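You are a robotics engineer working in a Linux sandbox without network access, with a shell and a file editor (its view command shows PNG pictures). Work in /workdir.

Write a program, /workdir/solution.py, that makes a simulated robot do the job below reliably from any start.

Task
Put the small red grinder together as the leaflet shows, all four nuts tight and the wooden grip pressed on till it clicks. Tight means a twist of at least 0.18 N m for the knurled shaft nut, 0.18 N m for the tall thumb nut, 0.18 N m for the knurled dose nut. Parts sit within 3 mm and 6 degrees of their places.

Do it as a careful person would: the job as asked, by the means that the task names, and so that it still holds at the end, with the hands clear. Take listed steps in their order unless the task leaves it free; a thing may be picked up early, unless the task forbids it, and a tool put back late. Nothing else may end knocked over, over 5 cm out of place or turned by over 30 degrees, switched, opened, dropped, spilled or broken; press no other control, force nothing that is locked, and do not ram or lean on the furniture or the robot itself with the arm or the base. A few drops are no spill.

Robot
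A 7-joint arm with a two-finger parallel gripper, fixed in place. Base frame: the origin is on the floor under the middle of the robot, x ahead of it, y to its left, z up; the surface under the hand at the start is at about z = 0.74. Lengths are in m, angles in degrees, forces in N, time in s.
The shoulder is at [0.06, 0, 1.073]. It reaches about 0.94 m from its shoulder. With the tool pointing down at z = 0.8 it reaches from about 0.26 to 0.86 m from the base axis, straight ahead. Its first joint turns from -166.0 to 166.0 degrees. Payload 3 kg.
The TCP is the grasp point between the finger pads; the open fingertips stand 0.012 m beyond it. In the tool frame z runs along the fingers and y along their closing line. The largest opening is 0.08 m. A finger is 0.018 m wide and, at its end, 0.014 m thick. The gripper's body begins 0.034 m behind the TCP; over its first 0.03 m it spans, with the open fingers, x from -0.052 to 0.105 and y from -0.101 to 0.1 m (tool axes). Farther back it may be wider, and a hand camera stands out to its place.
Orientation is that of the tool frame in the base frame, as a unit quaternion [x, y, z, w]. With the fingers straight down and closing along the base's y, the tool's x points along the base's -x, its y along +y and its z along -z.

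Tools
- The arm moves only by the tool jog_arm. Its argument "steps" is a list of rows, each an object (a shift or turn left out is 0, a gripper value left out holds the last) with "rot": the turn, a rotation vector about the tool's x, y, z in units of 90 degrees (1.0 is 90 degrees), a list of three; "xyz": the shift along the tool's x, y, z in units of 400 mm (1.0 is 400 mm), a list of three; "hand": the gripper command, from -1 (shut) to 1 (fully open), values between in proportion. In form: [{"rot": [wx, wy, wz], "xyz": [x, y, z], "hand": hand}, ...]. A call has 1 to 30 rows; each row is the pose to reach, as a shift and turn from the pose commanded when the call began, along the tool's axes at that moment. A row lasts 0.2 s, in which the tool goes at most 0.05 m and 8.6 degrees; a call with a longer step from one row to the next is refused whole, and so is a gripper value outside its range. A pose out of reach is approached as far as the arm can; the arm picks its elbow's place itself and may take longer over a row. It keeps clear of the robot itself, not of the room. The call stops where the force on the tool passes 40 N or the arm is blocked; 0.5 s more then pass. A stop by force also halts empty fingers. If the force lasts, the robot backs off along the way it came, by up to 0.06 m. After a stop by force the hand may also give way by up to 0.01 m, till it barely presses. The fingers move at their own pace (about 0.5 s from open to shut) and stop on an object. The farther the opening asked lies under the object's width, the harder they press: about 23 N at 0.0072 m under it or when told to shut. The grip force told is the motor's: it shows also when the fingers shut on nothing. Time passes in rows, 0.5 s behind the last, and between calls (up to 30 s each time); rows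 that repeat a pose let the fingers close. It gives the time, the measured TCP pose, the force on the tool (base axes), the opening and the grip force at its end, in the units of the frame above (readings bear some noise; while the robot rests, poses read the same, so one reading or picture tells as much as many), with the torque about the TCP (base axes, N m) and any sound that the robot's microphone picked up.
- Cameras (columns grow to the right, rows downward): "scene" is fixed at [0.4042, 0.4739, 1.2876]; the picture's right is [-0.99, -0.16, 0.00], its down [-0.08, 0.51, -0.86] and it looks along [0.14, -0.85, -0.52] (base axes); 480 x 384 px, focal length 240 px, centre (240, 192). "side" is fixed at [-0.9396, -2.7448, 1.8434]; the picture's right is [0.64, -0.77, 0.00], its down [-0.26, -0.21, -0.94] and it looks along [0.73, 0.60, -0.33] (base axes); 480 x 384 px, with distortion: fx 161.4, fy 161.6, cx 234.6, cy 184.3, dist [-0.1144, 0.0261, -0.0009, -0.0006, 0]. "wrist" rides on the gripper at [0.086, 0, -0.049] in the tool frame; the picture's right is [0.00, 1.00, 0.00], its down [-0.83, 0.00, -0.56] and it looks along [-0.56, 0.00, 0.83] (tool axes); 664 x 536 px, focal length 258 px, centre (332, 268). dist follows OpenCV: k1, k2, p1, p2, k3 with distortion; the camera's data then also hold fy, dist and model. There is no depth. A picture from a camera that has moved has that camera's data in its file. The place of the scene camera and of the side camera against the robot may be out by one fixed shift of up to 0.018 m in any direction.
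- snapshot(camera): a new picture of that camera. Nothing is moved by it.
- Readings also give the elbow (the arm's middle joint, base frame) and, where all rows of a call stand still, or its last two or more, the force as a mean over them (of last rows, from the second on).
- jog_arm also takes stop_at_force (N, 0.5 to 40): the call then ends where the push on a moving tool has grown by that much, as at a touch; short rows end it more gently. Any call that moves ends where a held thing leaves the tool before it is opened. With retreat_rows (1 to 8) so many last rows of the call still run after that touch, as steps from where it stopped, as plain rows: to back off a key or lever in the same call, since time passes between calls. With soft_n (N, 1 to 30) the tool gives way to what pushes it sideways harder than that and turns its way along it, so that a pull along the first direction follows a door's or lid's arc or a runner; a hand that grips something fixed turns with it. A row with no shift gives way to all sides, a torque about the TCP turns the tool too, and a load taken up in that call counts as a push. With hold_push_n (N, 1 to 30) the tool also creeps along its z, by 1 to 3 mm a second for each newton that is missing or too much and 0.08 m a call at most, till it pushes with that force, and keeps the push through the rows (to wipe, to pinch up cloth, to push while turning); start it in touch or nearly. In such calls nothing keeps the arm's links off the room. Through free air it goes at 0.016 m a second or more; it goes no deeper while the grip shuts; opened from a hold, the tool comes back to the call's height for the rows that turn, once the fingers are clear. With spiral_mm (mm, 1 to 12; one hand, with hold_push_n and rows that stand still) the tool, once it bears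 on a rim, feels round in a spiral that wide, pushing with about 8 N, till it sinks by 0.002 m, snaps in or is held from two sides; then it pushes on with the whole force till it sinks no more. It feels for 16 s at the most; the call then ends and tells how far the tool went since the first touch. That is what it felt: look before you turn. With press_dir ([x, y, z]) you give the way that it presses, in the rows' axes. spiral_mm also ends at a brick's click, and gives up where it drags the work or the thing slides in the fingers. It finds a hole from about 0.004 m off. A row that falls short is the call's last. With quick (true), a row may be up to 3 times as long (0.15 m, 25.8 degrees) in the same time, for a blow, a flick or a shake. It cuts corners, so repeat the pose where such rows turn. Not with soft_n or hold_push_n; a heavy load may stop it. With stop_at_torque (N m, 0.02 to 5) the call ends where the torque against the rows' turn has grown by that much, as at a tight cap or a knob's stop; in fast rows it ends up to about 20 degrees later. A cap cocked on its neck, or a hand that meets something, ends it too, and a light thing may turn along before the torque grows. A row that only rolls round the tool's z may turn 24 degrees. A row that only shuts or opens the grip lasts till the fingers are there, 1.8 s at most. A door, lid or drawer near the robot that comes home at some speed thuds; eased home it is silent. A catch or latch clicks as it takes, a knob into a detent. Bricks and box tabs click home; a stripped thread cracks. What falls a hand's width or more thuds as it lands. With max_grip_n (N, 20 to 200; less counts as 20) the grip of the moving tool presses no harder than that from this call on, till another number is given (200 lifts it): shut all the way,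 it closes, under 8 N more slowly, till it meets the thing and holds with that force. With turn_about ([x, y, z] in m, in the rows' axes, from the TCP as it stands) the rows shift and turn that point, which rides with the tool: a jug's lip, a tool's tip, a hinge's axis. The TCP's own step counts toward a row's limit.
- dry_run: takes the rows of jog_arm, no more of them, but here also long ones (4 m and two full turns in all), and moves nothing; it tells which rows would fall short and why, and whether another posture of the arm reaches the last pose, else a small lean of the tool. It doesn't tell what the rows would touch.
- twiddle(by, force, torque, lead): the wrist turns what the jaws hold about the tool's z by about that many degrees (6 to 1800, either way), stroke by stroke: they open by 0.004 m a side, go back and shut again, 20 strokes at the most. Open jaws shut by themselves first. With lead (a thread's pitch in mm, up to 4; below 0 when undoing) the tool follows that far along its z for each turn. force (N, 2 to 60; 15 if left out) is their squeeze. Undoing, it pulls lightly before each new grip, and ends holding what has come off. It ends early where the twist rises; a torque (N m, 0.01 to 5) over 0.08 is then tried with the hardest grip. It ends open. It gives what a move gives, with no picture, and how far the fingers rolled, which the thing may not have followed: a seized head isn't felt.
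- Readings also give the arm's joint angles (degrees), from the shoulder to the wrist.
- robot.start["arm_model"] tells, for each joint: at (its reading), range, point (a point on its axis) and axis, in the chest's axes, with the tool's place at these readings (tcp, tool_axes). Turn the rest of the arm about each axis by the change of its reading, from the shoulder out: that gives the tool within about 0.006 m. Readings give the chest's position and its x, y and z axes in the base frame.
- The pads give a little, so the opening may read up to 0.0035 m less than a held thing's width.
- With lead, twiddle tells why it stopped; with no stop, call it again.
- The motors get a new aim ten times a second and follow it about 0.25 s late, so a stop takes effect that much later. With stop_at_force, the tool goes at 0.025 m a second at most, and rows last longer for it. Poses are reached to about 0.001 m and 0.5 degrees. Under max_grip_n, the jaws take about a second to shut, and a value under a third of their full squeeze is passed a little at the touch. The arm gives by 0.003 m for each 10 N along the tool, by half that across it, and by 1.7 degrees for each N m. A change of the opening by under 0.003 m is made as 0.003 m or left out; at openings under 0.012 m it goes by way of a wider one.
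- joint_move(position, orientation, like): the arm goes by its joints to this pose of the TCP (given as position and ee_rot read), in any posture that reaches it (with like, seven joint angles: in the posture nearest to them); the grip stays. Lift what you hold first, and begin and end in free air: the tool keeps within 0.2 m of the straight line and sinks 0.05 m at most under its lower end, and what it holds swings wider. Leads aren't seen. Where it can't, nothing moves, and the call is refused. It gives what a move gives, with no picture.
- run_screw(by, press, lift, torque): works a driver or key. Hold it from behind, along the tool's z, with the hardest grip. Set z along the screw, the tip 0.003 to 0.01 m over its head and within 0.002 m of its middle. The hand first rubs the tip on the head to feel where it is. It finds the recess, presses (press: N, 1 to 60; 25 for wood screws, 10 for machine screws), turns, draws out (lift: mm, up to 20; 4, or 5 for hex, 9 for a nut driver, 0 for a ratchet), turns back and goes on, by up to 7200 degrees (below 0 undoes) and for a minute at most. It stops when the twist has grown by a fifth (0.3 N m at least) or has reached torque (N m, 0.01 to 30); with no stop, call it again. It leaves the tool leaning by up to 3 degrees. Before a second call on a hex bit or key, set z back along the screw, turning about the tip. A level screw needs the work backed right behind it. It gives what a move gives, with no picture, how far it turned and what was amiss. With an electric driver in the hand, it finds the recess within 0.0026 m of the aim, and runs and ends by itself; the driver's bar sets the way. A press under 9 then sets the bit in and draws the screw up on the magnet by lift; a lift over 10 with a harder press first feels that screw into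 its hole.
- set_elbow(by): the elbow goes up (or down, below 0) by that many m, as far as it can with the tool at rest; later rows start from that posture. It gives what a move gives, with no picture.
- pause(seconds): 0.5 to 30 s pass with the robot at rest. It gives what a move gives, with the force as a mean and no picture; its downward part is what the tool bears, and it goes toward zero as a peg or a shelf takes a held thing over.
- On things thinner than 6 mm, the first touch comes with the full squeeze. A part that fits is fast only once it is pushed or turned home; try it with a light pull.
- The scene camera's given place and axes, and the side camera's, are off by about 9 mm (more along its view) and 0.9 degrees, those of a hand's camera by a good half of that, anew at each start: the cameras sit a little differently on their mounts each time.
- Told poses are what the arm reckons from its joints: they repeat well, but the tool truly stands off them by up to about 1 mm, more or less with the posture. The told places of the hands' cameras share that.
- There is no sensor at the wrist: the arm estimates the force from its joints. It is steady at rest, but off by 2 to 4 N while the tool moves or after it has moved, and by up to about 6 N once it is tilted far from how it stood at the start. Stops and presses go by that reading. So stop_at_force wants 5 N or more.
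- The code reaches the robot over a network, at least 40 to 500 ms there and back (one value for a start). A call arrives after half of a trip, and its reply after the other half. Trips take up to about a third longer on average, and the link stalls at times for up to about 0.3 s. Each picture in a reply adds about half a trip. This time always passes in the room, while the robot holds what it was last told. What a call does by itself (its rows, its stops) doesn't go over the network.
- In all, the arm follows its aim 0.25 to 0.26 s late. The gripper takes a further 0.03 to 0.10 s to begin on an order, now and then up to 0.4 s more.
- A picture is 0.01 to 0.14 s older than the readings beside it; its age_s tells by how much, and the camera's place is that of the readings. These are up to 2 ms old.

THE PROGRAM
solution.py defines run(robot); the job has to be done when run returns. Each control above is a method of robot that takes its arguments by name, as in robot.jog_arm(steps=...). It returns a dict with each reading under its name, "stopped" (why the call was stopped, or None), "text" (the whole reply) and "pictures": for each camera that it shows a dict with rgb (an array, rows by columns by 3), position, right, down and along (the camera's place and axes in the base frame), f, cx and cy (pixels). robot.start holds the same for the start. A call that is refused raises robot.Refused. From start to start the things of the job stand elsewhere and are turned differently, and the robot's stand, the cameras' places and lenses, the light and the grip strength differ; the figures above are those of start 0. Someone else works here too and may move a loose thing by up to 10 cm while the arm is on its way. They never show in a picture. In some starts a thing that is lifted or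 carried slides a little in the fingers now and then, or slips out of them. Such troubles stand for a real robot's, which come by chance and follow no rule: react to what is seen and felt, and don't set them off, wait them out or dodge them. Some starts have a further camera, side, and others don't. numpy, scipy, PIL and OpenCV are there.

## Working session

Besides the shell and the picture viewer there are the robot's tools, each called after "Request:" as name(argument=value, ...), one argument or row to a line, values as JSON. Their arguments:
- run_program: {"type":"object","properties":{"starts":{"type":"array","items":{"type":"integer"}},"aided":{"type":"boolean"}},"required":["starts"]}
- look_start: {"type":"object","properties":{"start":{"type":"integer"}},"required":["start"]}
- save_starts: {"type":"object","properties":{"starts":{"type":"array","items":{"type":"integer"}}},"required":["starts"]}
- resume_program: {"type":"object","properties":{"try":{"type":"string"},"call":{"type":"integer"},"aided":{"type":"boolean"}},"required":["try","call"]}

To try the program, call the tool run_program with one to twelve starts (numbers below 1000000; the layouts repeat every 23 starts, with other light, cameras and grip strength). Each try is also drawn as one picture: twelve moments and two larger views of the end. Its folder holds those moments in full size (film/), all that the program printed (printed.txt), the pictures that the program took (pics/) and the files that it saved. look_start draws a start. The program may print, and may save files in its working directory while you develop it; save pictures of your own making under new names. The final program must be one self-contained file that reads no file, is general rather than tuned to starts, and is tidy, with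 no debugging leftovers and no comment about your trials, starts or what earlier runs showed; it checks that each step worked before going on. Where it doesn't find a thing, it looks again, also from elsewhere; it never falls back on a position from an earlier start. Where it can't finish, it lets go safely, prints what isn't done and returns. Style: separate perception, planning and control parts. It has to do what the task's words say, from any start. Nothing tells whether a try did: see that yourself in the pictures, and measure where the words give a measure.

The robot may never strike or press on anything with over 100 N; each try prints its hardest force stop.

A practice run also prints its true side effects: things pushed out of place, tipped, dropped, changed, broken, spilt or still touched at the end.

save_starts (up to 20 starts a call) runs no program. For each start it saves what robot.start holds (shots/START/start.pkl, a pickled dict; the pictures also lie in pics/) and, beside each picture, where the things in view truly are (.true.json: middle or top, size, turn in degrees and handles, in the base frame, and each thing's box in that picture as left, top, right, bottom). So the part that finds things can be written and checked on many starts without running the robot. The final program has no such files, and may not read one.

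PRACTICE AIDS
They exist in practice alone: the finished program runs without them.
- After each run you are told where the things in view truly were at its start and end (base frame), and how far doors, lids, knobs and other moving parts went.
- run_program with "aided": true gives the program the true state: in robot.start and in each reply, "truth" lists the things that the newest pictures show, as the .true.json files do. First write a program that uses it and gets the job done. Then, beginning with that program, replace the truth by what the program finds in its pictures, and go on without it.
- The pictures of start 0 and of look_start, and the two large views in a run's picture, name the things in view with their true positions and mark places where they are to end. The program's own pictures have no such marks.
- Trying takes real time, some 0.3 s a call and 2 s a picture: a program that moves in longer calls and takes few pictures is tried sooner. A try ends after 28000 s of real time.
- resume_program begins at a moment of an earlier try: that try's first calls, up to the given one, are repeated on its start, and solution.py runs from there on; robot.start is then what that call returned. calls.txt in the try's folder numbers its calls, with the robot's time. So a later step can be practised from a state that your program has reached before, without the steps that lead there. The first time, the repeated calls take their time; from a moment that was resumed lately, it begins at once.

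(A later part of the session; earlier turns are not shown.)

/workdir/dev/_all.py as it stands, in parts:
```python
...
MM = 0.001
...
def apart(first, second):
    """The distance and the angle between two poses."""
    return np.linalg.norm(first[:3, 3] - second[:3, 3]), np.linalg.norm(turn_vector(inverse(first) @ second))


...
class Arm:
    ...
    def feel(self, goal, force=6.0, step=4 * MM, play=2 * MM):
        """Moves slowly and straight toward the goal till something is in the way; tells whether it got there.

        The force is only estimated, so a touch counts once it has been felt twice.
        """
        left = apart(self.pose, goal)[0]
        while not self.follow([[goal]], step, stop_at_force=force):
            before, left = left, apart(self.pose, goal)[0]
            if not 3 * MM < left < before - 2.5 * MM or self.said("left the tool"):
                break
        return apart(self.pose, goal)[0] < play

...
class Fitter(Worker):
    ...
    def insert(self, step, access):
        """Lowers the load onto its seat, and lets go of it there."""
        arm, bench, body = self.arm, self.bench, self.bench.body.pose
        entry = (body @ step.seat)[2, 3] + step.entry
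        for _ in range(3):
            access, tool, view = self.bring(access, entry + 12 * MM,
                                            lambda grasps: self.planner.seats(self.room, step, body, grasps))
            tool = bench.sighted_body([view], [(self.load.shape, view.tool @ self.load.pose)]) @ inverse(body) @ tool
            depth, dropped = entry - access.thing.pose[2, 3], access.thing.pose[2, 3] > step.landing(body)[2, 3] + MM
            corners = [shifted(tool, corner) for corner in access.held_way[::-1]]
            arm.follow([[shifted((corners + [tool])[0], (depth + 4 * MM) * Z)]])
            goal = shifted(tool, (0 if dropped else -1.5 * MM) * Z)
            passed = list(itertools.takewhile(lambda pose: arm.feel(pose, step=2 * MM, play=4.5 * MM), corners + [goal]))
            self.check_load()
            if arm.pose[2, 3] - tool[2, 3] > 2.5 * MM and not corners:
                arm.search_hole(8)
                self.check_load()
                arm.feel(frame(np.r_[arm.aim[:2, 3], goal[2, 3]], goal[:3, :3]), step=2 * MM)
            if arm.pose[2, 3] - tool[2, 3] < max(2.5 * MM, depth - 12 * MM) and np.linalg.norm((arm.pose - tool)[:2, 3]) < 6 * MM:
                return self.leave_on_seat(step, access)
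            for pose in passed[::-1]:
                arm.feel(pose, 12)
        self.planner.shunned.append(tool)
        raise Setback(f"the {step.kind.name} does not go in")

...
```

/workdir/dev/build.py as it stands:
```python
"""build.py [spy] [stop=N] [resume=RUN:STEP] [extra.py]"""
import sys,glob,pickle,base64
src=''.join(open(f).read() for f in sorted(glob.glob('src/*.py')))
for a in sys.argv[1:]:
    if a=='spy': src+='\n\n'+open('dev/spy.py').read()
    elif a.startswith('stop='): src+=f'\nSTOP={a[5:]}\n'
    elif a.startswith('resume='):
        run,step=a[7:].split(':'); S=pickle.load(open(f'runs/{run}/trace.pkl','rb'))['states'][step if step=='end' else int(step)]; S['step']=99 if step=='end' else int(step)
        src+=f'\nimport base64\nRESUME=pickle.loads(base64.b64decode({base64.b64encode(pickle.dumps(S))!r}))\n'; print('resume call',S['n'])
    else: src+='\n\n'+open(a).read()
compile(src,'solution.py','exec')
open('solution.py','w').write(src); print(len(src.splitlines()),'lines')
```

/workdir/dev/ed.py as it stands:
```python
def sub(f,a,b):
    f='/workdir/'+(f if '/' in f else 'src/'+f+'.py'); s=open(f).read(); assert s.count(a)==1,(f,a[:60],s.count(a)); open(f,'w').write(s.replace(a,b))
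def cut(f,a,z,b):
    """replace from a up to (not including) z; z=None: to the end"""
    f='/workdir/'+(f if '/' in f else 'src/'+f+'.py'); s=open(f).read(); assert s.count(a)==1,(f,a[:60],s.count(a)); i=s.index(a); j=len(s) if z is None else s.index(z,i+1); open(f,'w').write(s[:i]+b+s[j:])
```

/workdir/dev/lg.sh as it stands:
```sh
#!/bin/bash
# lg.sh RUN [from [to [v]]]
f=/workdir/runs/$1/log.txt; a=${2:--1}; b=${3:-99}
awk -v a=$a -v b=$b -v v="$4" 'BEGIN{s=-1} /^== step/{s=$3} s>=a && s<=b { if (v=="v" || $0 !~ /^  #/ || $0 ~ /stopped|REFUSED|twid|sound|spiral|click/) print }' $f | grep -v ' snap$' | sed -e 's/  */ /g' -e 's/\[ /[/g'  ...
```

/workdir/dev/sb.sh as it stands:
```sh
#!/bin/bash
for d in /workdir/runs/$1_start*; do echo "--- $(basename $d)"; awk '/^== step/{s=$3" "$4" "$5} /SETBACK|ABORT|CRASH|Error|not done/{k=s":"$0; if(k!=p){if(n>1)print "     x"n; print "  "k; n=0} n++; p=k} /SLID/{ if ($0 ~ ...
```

```bash
cd /workdir && W=190 dev/lg.sh 020_start98 18 18 v | head -120
```

```text
== step 18 grounds tray (call 864)
 #865 [9] t2133 [199.1 121.4 221.8] l1 F[-0.4 1.1 0.4] o28.5 g0 q[-8 -3 -4 140 0 44 68]
 #866 [2] t2134 [198.1 121.1 162.2] l1 F[-1.6 -1. 0.] o28.5 g0 q[-8 4 -4 142 1 35 67]
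 #869 [21] t2140 [220.9 201.9 182.] l1 F[-0.8 1.5 -0.2] o28.5 g0 q[-15 1 -7 142 0 36 -62]
 #870 [1] t2141 [221.5 201.3 162.] l1 F[-0.7 0.6 -0.8] o28.5 g0 q[-15 4 -7 143 0 33 -62]
 confirm grounds tray True s1.12 n2 d[-3. 0.1 1.4] r[-0.9 0.6 2.6] TRUTH off[0.2 0.4 1.2] tilt0 yaw-370
 plan 0s grounds tray direct 1.1 [c0.4 lean4 w2 o16 t1 at[189.3 167.8 6.8] q[-14 25 2 146 2 5 -3]] -> [c0.7 lean5 w2 o16S t0 at[176. -0. 23.8] q[11 22 -2 147 -2 6 13]]
 #873 [1] h15 t2143 [221.4 201.3 162.1] l1 F[-0.8 0.9 -1.] o15.6 g0 q[-15 4 -7 143 -1 33 -62]
 #874 [8] t2145 [220.3 113.4 134.] l4 F[-1.2 -1.3 -0.9] o15.6 g0 q[-7 4 -5 150 3 22 -3]
 #875 [16, 8] t2149 [221.4 113.7 54.3] l4 F[0.3 0. 0.4] o15.6 g0 q[-9 18 -2 148 8 10 -8]
 confirm grounds tray True s1.12 n1 d[0.8 -2.9 -1.2] r[-0.9 -0.9 -1.5] TRUTH off[0.9 -2.4 2.4] tilt0 yaw-370
 confirm grounds tray True s1.16 n3 d[-1.8 2.1 1.8] r[0.8 0.2 0.] TRUTH off[-0.9 -0.4 0.5] tilt0 yaw-370
 #878 [1] t2151 [220.8 114.2 46.7] l5 F[-0.9 -0.7 0.] o15.6 g0 q[-8 20 -2 148 9 8 -6]
 #879 [9, 6.0] t2153 [220.5 112.9 19.5] l5 F[-0.1 -0.5 -1.4] o15.6 g0 q[-11 25 1 147 10 4 -8]
 #880 [1] h0 t2154 [220.6 112.9 19.5] l5 F[0.4 -0.3 -0.8] o2.3 g36 q[-10 25 0 147 10 4 -8]
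 grip grounds tray s0.87 n645 o2.3 d[0.3 -0.8 0.] r[0.3 -0.2 -0.] TRUTH off[-0.1 -0.7 0.5] tilt0 yaw-371
 #883 [7, 12] t2158 [220.4 112.9 43.9] l5 F[1. 1.8 -2.7] o2.3 g36 q[-10 20 0 148 9 7 -7]
 #884 [15] t2161 [243.3 -154.7 219.1] l5 F[1. -2. -0.6] o2.3 g36 q[9 -7 14 146 0 36 25]
 #885 [30, 8] t2168 [243.4 -153. 74.2] l5 F[-0.1 0.2 -1.] o2.3 g36 q[12 16 8 147 -18 13 38]
 #886 [2, 8] t2169 [244.1 -153.8 64.] l5 F[0.1 -0.3 -1.2] o2.3 g36 q[13 18 7 147 -19 12 39]
 track s0.86 SLID d[-0.2 0.2 1.2] r[-1.2 -0.1 0.1] TRUTH off[0.5 -0.5 0.7] tilt1 yaw-360
 #889 [1] t2171 [245.3 -152.7 73.6] l4 F[-0.7 0.4 -2.6] o2.3 g36 q[13 16 8 146 -18 15 39]
 #890 [11, 6.0] t2174 [245. -153.1 53.] l4 F[-0.4 0.5 0.1] o2.3 g36 q[15 19 6 146 -21 12 41]
 #891 [30, 6.0] t2180 [244.4 -93.3 52.4] l5 F[-0.1 1.8 -0.3] o2.3 g36 q[8 18 4 150 -21 9 34]
 #892 [24, 6.0] t2186 [245.2 -46.4 52.3] l5 F[-1.2 1.8 -2.7] o2.3 g36 q[2 17 4 152 -21 8 27]
 #893 [8, 6.0] t2188 [245.2 -46.7 38.1] l5 F[-2.3 1.8 -1.6] o2.3 g35 q[4 19 2 151 -22 6 29]
 #894 [3, 6.0] t2189 [245.2 -47.3 37.2] l5 F[-1.7 0.1 -1.3] o2.3 g36 q[5 20 1 151 -22 6 30] stopped in row 3 (force)
 #895 [1, 12] t2190 [245.2 -46.8 36.9] l5 F[-1.5 -0.1 -2.] o2.3 g36 q[4 20 2 151 -22 5 29]
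 #896 [4, 12] t2191 [245.4 -47. 53.1] l5 F[-0.4 1.3 -4.1] o2.3 g36 q[2 16 5 152 -20 7 27]
 #897 [27, 12] t2197 [245.5 -152.6 52.7] l5 F[0.1 -1.1 -2.2] o2.3 g36 q[16 19 4 146 -20 12 40]
 #898 [21, 12] t2202 [246. -152.6 152.6] l5 F[1.3 -0.2 -3.9] o2.3 g36 q[12 2 11 148 -7 26 30]
 #899 [4] t2204 [244.2 -153.9 152.7] l5 F[0.2 0.2 -3.2] o2.3 g36 q[12 2 11 148 -7 26 30]
 #900 [18, 8] t2208 [244.3 -153.3 64.8] l5 F[-0.3 -0.3 0.8] o2.3 g36 q[15 17 6 146 -18 14 39]
 track s0.92 TRUTH off[0.3 -0.8 1.] tilt1 yaw-360
 body d[1.2 0.5 0.2] r[0. 0. 0.]
 #903 [1] t2210 [246.1 -153.2 74.1] l5 F[-0.3 -0.6 -1.2] o2.3 g36 q[14 15 7 147 -17 15 38]
 #904 [11, 6.0] t2213 [245.4 -153.3 52.7] l5 F[0.6 -0.6 0.3] o2.3 g36 q[17 19 4 146 -20 12 41]
 #905 [30, 6.0] t2220 [245. -93.7 52.] l5 F[0.5 0.3 -1.6] o2.3 g36 q[10 18 3 150 -20 9 34]
 #906 [24, 6.0] t2225 [245.5 -47.1 52.4] l5 F[-1.2 1.7 -1.5] o2.3 g36 q[4 16 3 152 -20 7 27]
 #907 [8, 6.0] t2227 [245.7 -46.9 37.3] l4 F[-0.5 0.5 -0.4] o2.3 g36 q[4 20 2 151 -20 6 28]
 #908 [3, 6.0] t2228 [245.5 -47.8 37.1] l5 F[-0.6 -2.1 0.3] o2.3 g36 q[6 20 0 151 -21 5 29] stopped in row 3 (force)
 #909 [1, 12] t2229 [245.4 -46.7 37.9] l4 F[-0.2 -2.1 -1.2] o2.3 g36 q[3 19 3 151 -20 5 26]
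 #910 [4, 12] t2230 [245.6 -46.9 52.8] l4 F[-0.1 0.1 -1.8] o2.3 g36 q[1 16 5 152 -19 8 25]
 #911 [27, 12] t2236 [245.3 -152.9 52.6] l5 F[-0.5 0.1 -2.6] o2.3 g36 q[17 19 4 146 -20 12 40]
 #912 [21, 12] t2241 [246.2 -153. 152.6] l5 F[-1.3 0.3 -2.9] o2.3 g36 q[13 2 10 148 -7 26 30]
 #913 [4] t2242 [244.6 -153.9 152.4] l5 F[-2.2 0.2 -2.4] o2.3 g36 q[13 2 10 148 -7 26 30]
 #914 [18, 8] t2247 [244.2 -154.2 64.4] l5 F[0.7 -0.1 1.] o2.3 g37 q[16 17 5 146 -18 13 39]
 track s0.92 TRUTH off[0.5 -0.9 0.2] tilt1 yaw-360
 #917 [1] t2249 [244.9 -152.4 74.] l5 F[0.5 -1. -1.5] o2.3 g36 q[15 15 6 147 -17 15 38]
 #918 [11, 6.0] t2252 [244.9 -153. 52.] l5 F[0.6 0.1 -1.8] o2.3 g36 q[17 19 4 146 -19 12 40]
 #919 [30, 6.0] t2258 [244.5 -94.2 52.6] l5 F[0. 1.7 -2.4] o2.3 g36 q[10 18 3 150 -19 9 33]
 #920 [24, 6.0] t2264 [245.1 -46.7 52.2] l5 F[0.2 0.4 -0.8] o2.3 g36 q[4 17 3 152 -19 8 26]
 #921 [8, 6.0] t2266 [244.9 -46.6 42.7] l5 F[0.2 0.1 -1.3] o2.3 g36 q[4 18 2 152 -19 6 26] stopped in row 8 (force)
 #922 [3, 6.0] t2267 [244. -46.8 42.5] l5 F[-1.3 0.2 -0.2] o2.3 g37 q[5 18 2 151 -20 6 27] stopped in row 3 (force)
 #923 [3, 12] t2268 [246.6 -46.7 52.6] l5 F[-0.2 -0.5 -3.1] o2.3 g36 q[4 16 3 152 -19 8 26]
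 #924 [27, 12] t2274 [244.6 -152.4 53.] l5 F[-2.1 -0.2 -1.4] o2.3 g36 q[17 19 3 146 -18 12 39]
 SETBACK the grounds tray does not go in
 #927 [30, 12] t2284 [244.6 -153.6 201.2] l5 F[-1.4 -0.2 -2.6] o2.3 g36 q[14 -5 10 147 -4 34 28]
 #928 [4, 12] t2285 [244.9 -151.8 220.5] l5 F[0.4 0. -3.2] o2.3 g36 q[14 -7 9 146 -2 37 26]
 #929 [21] t2290 [245.7 273.9 83.8] l4 F[0.8 0.6 -0.1] o2.3 g36 q[-10 18 -20 139 23 27 -139]
 #930 [8, 8] t2292 [244.9 273. 45.3] l5 F[-0.6 0.5 -1.1] o2.3 g36 q[-13 24 -16 137 28 23 -144]
 track s0.86 TRUTH off[1.1 0. 1.5] tilt1 yaw-269
 #933 [14, 5] t2297 [244.4 273.4 19.6] l5 F[0.7 0.8 -0.5] o2.3 g36 q[-16 28 -12 135 31 21 -146] stopped in row 14 (force)
 #934 [1] h16 t2298 [245.2 273. 19.7] l5 F[0.9 0.7 -1.5] o16.1 g0 q[-16 28 -12 136 31 21 -147]
 #935 [8, 12] t2300 [244.8 273.3 48.7] l5 F[-1. 0.2 -2.4] o16.1 g0 q[-14 24 -15 137 28 24 -144]
 #936 [7] t2302 [200.8 279.7 164.3] l0 F[-0.6 -0.5 -0.2] o16.1 g0 q[-5 12 -24 132 7 37 -115]
 #939 [18] t2308 [235.3 203.6 164.5] l1 F[-0.1 -0.5 -2.2] o16.1 g0 q[8 2 -31 144 2 34 16]
 plan 0s grounds tray direct 0.9 [c0.1 lean7 w2 o16 t3 at[196.4 232.2 7.5] q[-34 28 3 134 6 23 -127]] -> [c0.7 lean5 w2 o16S t0 at[176. -0. 23.8] q[11 22 -2 147 -2 6 13]]
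 #942 [1] h15 t2310 [235.4 203.8 164.3] l1 F[0.2 -0.5 -2.2] o16.1 g0 q[8 2 -31 144 2 34 15]
 #943 [19] t2315 [243.6 273. 137.1] l6 F[0.2 2.1 -0.7] o16.1 g0 q[-7 11 -24 136 13 39 -132]
 #944 [16, 8] t2318 [243.6 273.7 57.4] l6 F[1. 0. 0.2] o16.1 g0 q[-12 23 -18 135 22 30 -138]
 confirm grounds tray True s1.17 n3 d[0.2 0.9 -0.5] r[0.3 -0.4 -0.] TRUTH off[0.3 1. 1.] tilt0 yaw-269
 #947 [1] t2320 [245.9 272.6 49.1] l5 F[1.1 0.8 0.6] o16.1 g0 q[-14 24 -16 137 27 25 -142]
 #948 [11, 6.0] t2323 [246. 272.2 17.5] l5 F[0.5 -1.2 -0.3] o16.1 g0 q[-15 29 -14 135 31 22 -145]
 #949 [1] h0 t2324 [246. 272.2 17.5] l5 F[0.3 -1.1 -0.3] o2.3 g36 q[-15 29 -13 135 31 22 -145]
 grip grounds tray s0.79 n659 o2.3 d[0.2 -0.6 -0.3] r[0.2 0. -0.] TRUTH off[0.7 1.7 0.7] tilt0 yaw-270
 #952 [7, 12] t2327 [245.8 271.8 42.7] l5 F[-0.5 -1.3 -3.] o2.3 g36 q[-13 25 -16 136 28 25 -142]
 #953 [22] t2333 [246.9 -153.5 218.2] l6 F[-0.3 -2.1 -1.9] o2.3 g36 q[12 -8 12 147 -1 35 25]
 #954 [30, 8] t2339 [245.6 -153.2 72.8] l5 F[0. -0.8 -1.] o2.3 g35 q[13 16 7 147 -16 13 36]
 #955 [2, 8] t2340 [245.4 -153.6 63.4] l5 F[-0.5 -0.5 -1.6] o2.3 g36 q[14 17 6 147 -17 12 38]
 track s0.81 SLID d[-0.5 -0.2 0.6] r[-0.3 -0.1 0.1] TRUTH off[1.6 -1.4 0.7] tilt1 yaw-360
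 body d[1.1 0.6 0.1] r[0. -0. 0.]
 #958 [1] t2342 [245.7 -152.5 73.1] l5 F[-0.8 -0.4 -3.6] o2.3 g36 q[14 16 7 147 -16 14 37]
 #959 [11, 6.0] t2345 [246.4 -152.3 51.9] l5 F[0.4 -0.1 -1.4] o2.3 g36 q[16 19 4 146 -19 10 40]
 #960 [30, 6.0] t2352 [246.1 -93.9 51.7] l5 F[-0.5 1.7 -3.7] o2.3 g36 q[9 18 3 150 -19 8 32]
 #961 [24, 6.0] t2357 [245.7 -46.3 52.6] l5 F[-1.7 1.8 -1.2] o2.3 g36 q[2 16 4 152 -18 6 25]
 #962 [8, 6.0] t2359 [246.3 -46.1 36.2] l5 F[-0.1 0.2 -0.2] o2.3 g36 q[4 20 1 152 -20 4 27]
 #963 [4, 6.0] t2361 [246. -47.5 36.4] l5 F[-0.7 -2.4 -0.9] o2.3 g36 q[4 20 2 151 -19 4 27] stopped in row 4 (force)
 #964 [1, 12] t2362 [245.9 -46.5 37.] l5 F[-0.4 -0.8 -1.6] o2.3 g36 q[4 20 2 151 -20 5 26]
 #965 [4, 12] t2363 [246.5 -46.8 51.8] l5 F[-0.7 0.3 -2.4] o2.3 g36 q[2 17 5 152 -18 7 24]
 #966 [27, 12] t2369 [246.4 -152.4 52.] l5 F[-0.9 -0.7 -2.3] o2.3 g36 q[16 19 4 147 -18 10 38]
 #967 [21, 12] t2374 [246.7 -152.6 152.2] l5 F[-1.4 -0.7 -2.6] o2.3 g36 q[11 2 11 149 -5 25 28]
 #968 [4] t2375 [245.4 -153.6 152.2] l5 F[-1.2 0.3 -2.] o2.3 g36 q[11 2 11 148 -6 25 30]
 #969 [18, 8] t2379 [245.2 -153.7 63.3] l5 F[-0.4 0.4 -0.2] o2.3 g36 q[15 17 5 147 -18 12 39]
 track s0.89 TRUTH off[1.5 -1.2 1.] tilt0 yaw-360
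 body d[1.2 0.6 0.] r[0. -0. 0.]
 #972 [1] t2382 [245.9 -152.6 73.5] l5 F[-0.1 0.5 -2.2] o2.3 g36 q[13 16 8 147 -16 14 37]
 #973 [11, 6.0] t2384 [245.9 -152.9 51.6] l5 F[0.6 0.4 -0.1] o2.3 g36 q[15 19 5 146 -19 10 39]
 #974 [30, 6.0] t2391 [246.1 -93.6 52.6] l5 F[0.9 0.8 -2.4] o2.3 g36 q[8 17 5 150 -18 8 32]
 #975 [24, 6.0] t2396 [245.7 -46.7 51.3] l5 F[0.2 1.2 -2.7] o2.3 g36 q[1 17 5 152 -18 6 25]
 #976 [8, 6.0] t2398 [246.3 -45.7 36.9] l5 F[0.1 0.6 -2.1] o2.3 g36 q[3 20 2 152 -20 4 26]
 #977 [4, 6.0] t2400 [245.9 -47.2 36.2] l5 F[0. -2.4 -1.1] o2.3 g36 q[4 20 2 151 -20 5 27] stopped in row 4 (force)
 #978 [1, 12] t2401 [246. -46.4 36.8] l5 F[0.6 -0.2 -2.3] o2.3 g36 q[3 20 3 152 -20 4 26]
 #979 [4, 12] t2402 [246.8 -46.3 52.1] l5 F[0.1 1.5 -2.9] o2.3 g36 q[1 17 5 152 -18 6 24]
 #980 [27, 12] t2408 [246.5 -152.7 51.8] l5 F[-0.9 -1.1 -1.1] o2.3 g36 q[16 19 4 146 -18 10 38]
 #981 [21, 12] t2413 [246.5 -152.8 151.6] l5 F[-0.7 -0.1 -2.7] o2.3 g36 q[12 2 11 149 -6 25 28]
 #982 [4] t2414 [244.9 -153.6 151.8] l5 F[-1. 0.1 -2.3] o2.3 g35 q[12 2 11 148 -7 25 30]
 #983 [18, 8] t2418 [245.6 -153.6 64.4] l5 F[0.6 -0.3 -0.9] o2.3 g36 q[15 17 5 147 -18 12 39]
 track s0.89 TRUTH off[1.2 -1.1 1.3] tilt1 yaw-360
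 #986 [1] t2421 [246.5 -152.5 73.1] l5 F[0.7 0.1 -3.2] o2.3 g36 q[14 16 7 147 -16 13 37]
 #987 [11, 6.0] t2424 [245.2 -152.8 51.7] l5 F[-1.2 -0.1 0.2] o2.3 g36 q[16 19 4 146 -19 11 39]
 #988 [30, 6.0] t2430 [246.2 -93.9 52.4] l5 F[0. 1. -3.] o2.3 g35 q[8 18 4 150 -19 8 32]
 #989 [24, 6.0] t2435 [245.4 -46.6 51.8] l5 F[-0.6 0.8 -1.5] o2.3 g36 q[2 17 4 152 -18 7 25]
 #990 [8, 6.0] t2438 [245.9 -46.3 35.7] l5 F[0.1 -1.1 0.8] o2.3 g36 q[4 20 2 151 -20 4 26]
 #991 [4, 6.0] t2439 [246.1 -47.1 36.2] l5 F[-0.7 -2.6 -0.1] o2.3 g36 q[4 20 2 151 -20 4 26] stopped in row 4 (force)
 #992 [1, 12] t2440 [246.1 -46.3 36.6] l5 F[-2. -1.1 -0.7] o2.3 g36 q[3 20 3 152 -19 4 26]
 #993 [4, 12] t2441 [246.6 -46.8 51.6] l5 F[-1.8 0.8 -1.4] o2.3 g36 q[1 17 5 152 -18 6 24]
 #994 [27, 12] t2447 [245.6 -152.6 52.2] l5 F[0.1 -0.5 -1.9] o2.3 g36 q[17 19 3 146 -18 10 39]
 SETBACK the grounds tray does not go in
 #997 [30, 12] t2456 [245.7 -153.5 200.2] l5 F[-1. 0.4 -1.6] o2.3 g36 q[13 -5 10 148 -2 33 27]
```

```bash
cd /workdir && python3 - <<'E'
import sys; sys.path.insert(0,'dev')
from ed import *
sub('g_arm','''        left = apart(self.pose, goal)[0]
        while not''','''        left = np.inf
        while not''')
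sub('i_job','arm.feel(pose, step=2 * MM, play=4.5 * MM), corners + [goal]))','arm.feel(pose, 8 if corners else 6, 2 * MM, 7 * MM), corners + [goal]))')
E
python3 dev/build.py spy resume=018_start97:15
```

```text
resume call 778
2827 lines
```

Request:
resume_program(
  try="018_start97",
  call=778,
  aided=true,
)

```text
start 97: the program ran to its end; ended at 2407 s after 235 calls; force stops 0; side effects: none; picture: runs/021_start97/film.png
truly, at the start (base frame, m): burr carrier middle [0.207, 0.34, 0.747], turned -10.0 degrees; burr ring middle [0.519, 0.561, 0.744], turned 136.0 degrees; burr housing middle [0.157, 0.7, 0.765], turned 94.0 degrees; amber hopper middle [0.349, 0.554, 0.79], turned 141.0 degrees; finger guard middle [0.381, 0.741, 0.778], turned -5.0 degrees; large hopper lid middle [0.592, 0.374, 0.755], turned 152.0 degrees; doser star middle [0.502, 0.255, 0.75], turned -62.0 degrees; dose plate middle [0.566, 0.18, 0.747], turned -56.0 degrees; doser sweeper middle [0.824, 0.221, 0.746], turned -70.0 degrees; doser glass middle [0.725, 0.277, 0.779], turned 148.0 degrees; small doser lid middle [0.691, 0.022, 0.755], turned -140.0 degrees; grounds tray middle [0.435, 0.15, 0.748], turned -45.0 degrees; knurled shaft nut middle [-0.053, 0.694, 0.747], turned 3.0 degrees; tall thumb nut middle [0.047, 0.655, 0.753], turned 40.0 degrees; tall thumb nut middle [0.211, 0.51, 0.753], turned 134.0 degrees; knurled dose nut middle [0.583, 0.08, 0.749], turned 20.0 degrees
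truly, at the end (base frame, m): coil spring middle [0.466, 0.418, 0.896], turned -178.0 degrees; coil spring middle [0.39, 0.494, 0.896], turned -65.0 degrees; burr housing middle [0.428, 0.457, 0.912], turned -45.0 degrees; amber hopper middle [0.428, 0.457, 0.973], turned 139.0 degrees; large hopper lid middle [0.428, 0.457, 1.031], turned 87.0 degrees; doser glass middle [0.347, 0.376, 0.879], turned -46.0 degrees; small doser lid middle [0.349, 0.378, 0.927], turned -94.0 degrees; grounds tray middle [0.332, 0.359, 0.764], turned 135.0 degrees; tall thumb nut middle [0.466, 0.418, 0.932], turned 2.0 degrees; tall thumb nut middle [0.389, 0.494, 0.932], turned 87.0 degrees; wooden lever grip middle [0.412, 0.313, 0.849], turned 80.0 degrees
not done shaft nut
```

```bash
cd /workdir && W=170 dev/lg.sh 021_start97 15 15 | head -30; dev/sb.sh 021; python3 dev/build.py spy
```

```text
== step 15 hopper (call 779)
 plan 0s hopper direct 0.2 [c0.1 lean7 w3 o16 t3 at[-14.2 -123.9 50.9] q[68 30 -1 112 -4 44 -30]] -> [c0.1 lean10 w3 o16 t0 at[0. -0. 233.] q[57 6 0 118 -8 63 -44]]
 confirm hopper True s0.81 n1 d[-0.4 3.1 -0.] r[1.1 0.2 0.] TRUTH off[1.7 0.8 -0.9] tilt3 yaw186
 confirm hopper True s0.87 n3 d[1.1 -2.9 0.4] r[-1.3 -0.6 -0.] TRUTH off[0.9 -0.9 -1.4] tilt3 yaw186
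 grip hopper s0.49 n340 o3.6 d[0. 0.2 0.4] r[-0.1 0.4 -0.] TRUTH off[0.5 -0.2 -1.2] tilt3 yaw186
 #798 [30, 12] t1994 [28.8 -153.2 157.4] l7 F[1.7 -0.6 -2.] o0.0 g18 q[63 24 5 112 -7 51 -28] stopped in row 8: the held thing left the tool; the commanded pose is now th
 SETBACK the hopper has slipped
 search 0.5 0s found [] missing ['hopper']
 suspects hopper 9s ['[-43 -130 42]t60', '[-96 -112 54]t82', '[-50 -180 53]t76']
 match s0.88 (array([-42.4, -130.3, 42.7]), 't61', 'TRUTH off[0.4 -0.2 -1.7] tilt60 yaw176')
 search 0.3 0s found [] missing []
 plan 1s hopper direct 3.5 [c2.5 lean37 w3 o16B t60 at[-42.5 -129.8 42.4] q[54 62 6 58 22 86 -5]] -> [c1.0 lean30 w3 o16 t0 at[0. -0. 233.] q[57 0 0 139 18 12 -24]]
 confirm hopper True s0.78 n3 d[-0.1 -0.2 0.7] r[-0. 0.1 0.1] TRUTH off[0.9 -0.5 -0.9] tilt60 yaw176
 grip hopper s0.40 n228 o4.2 d[0.1 0.1 0.1] r[-0. 0.1 0.] TRUTH off[0.8 -0.4 -0.7] tilt60 yaw175
 track s0.67 TRUTH off[0.4 -0.1 -1.7] tilt1 yaw184
 inspect hopper s0.56 d[-0.6 0.9 0.] r[0.6 0.5 -0.] TRUTH off[-0.6 -0.8 -0.] tilt0 yaw184
--- 021_start97
 15 hopper : SETBACK the hopper has slipped
 18 grounds tray: track s0.78 SLID d[-2.9 0.2 3. ] r[ 0.1 3.2 -0.1] TRUTH off[3.7 0. 0. ] tilt4 yaw180
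 19 recheck large:not done shaft nut
2824 lines
```

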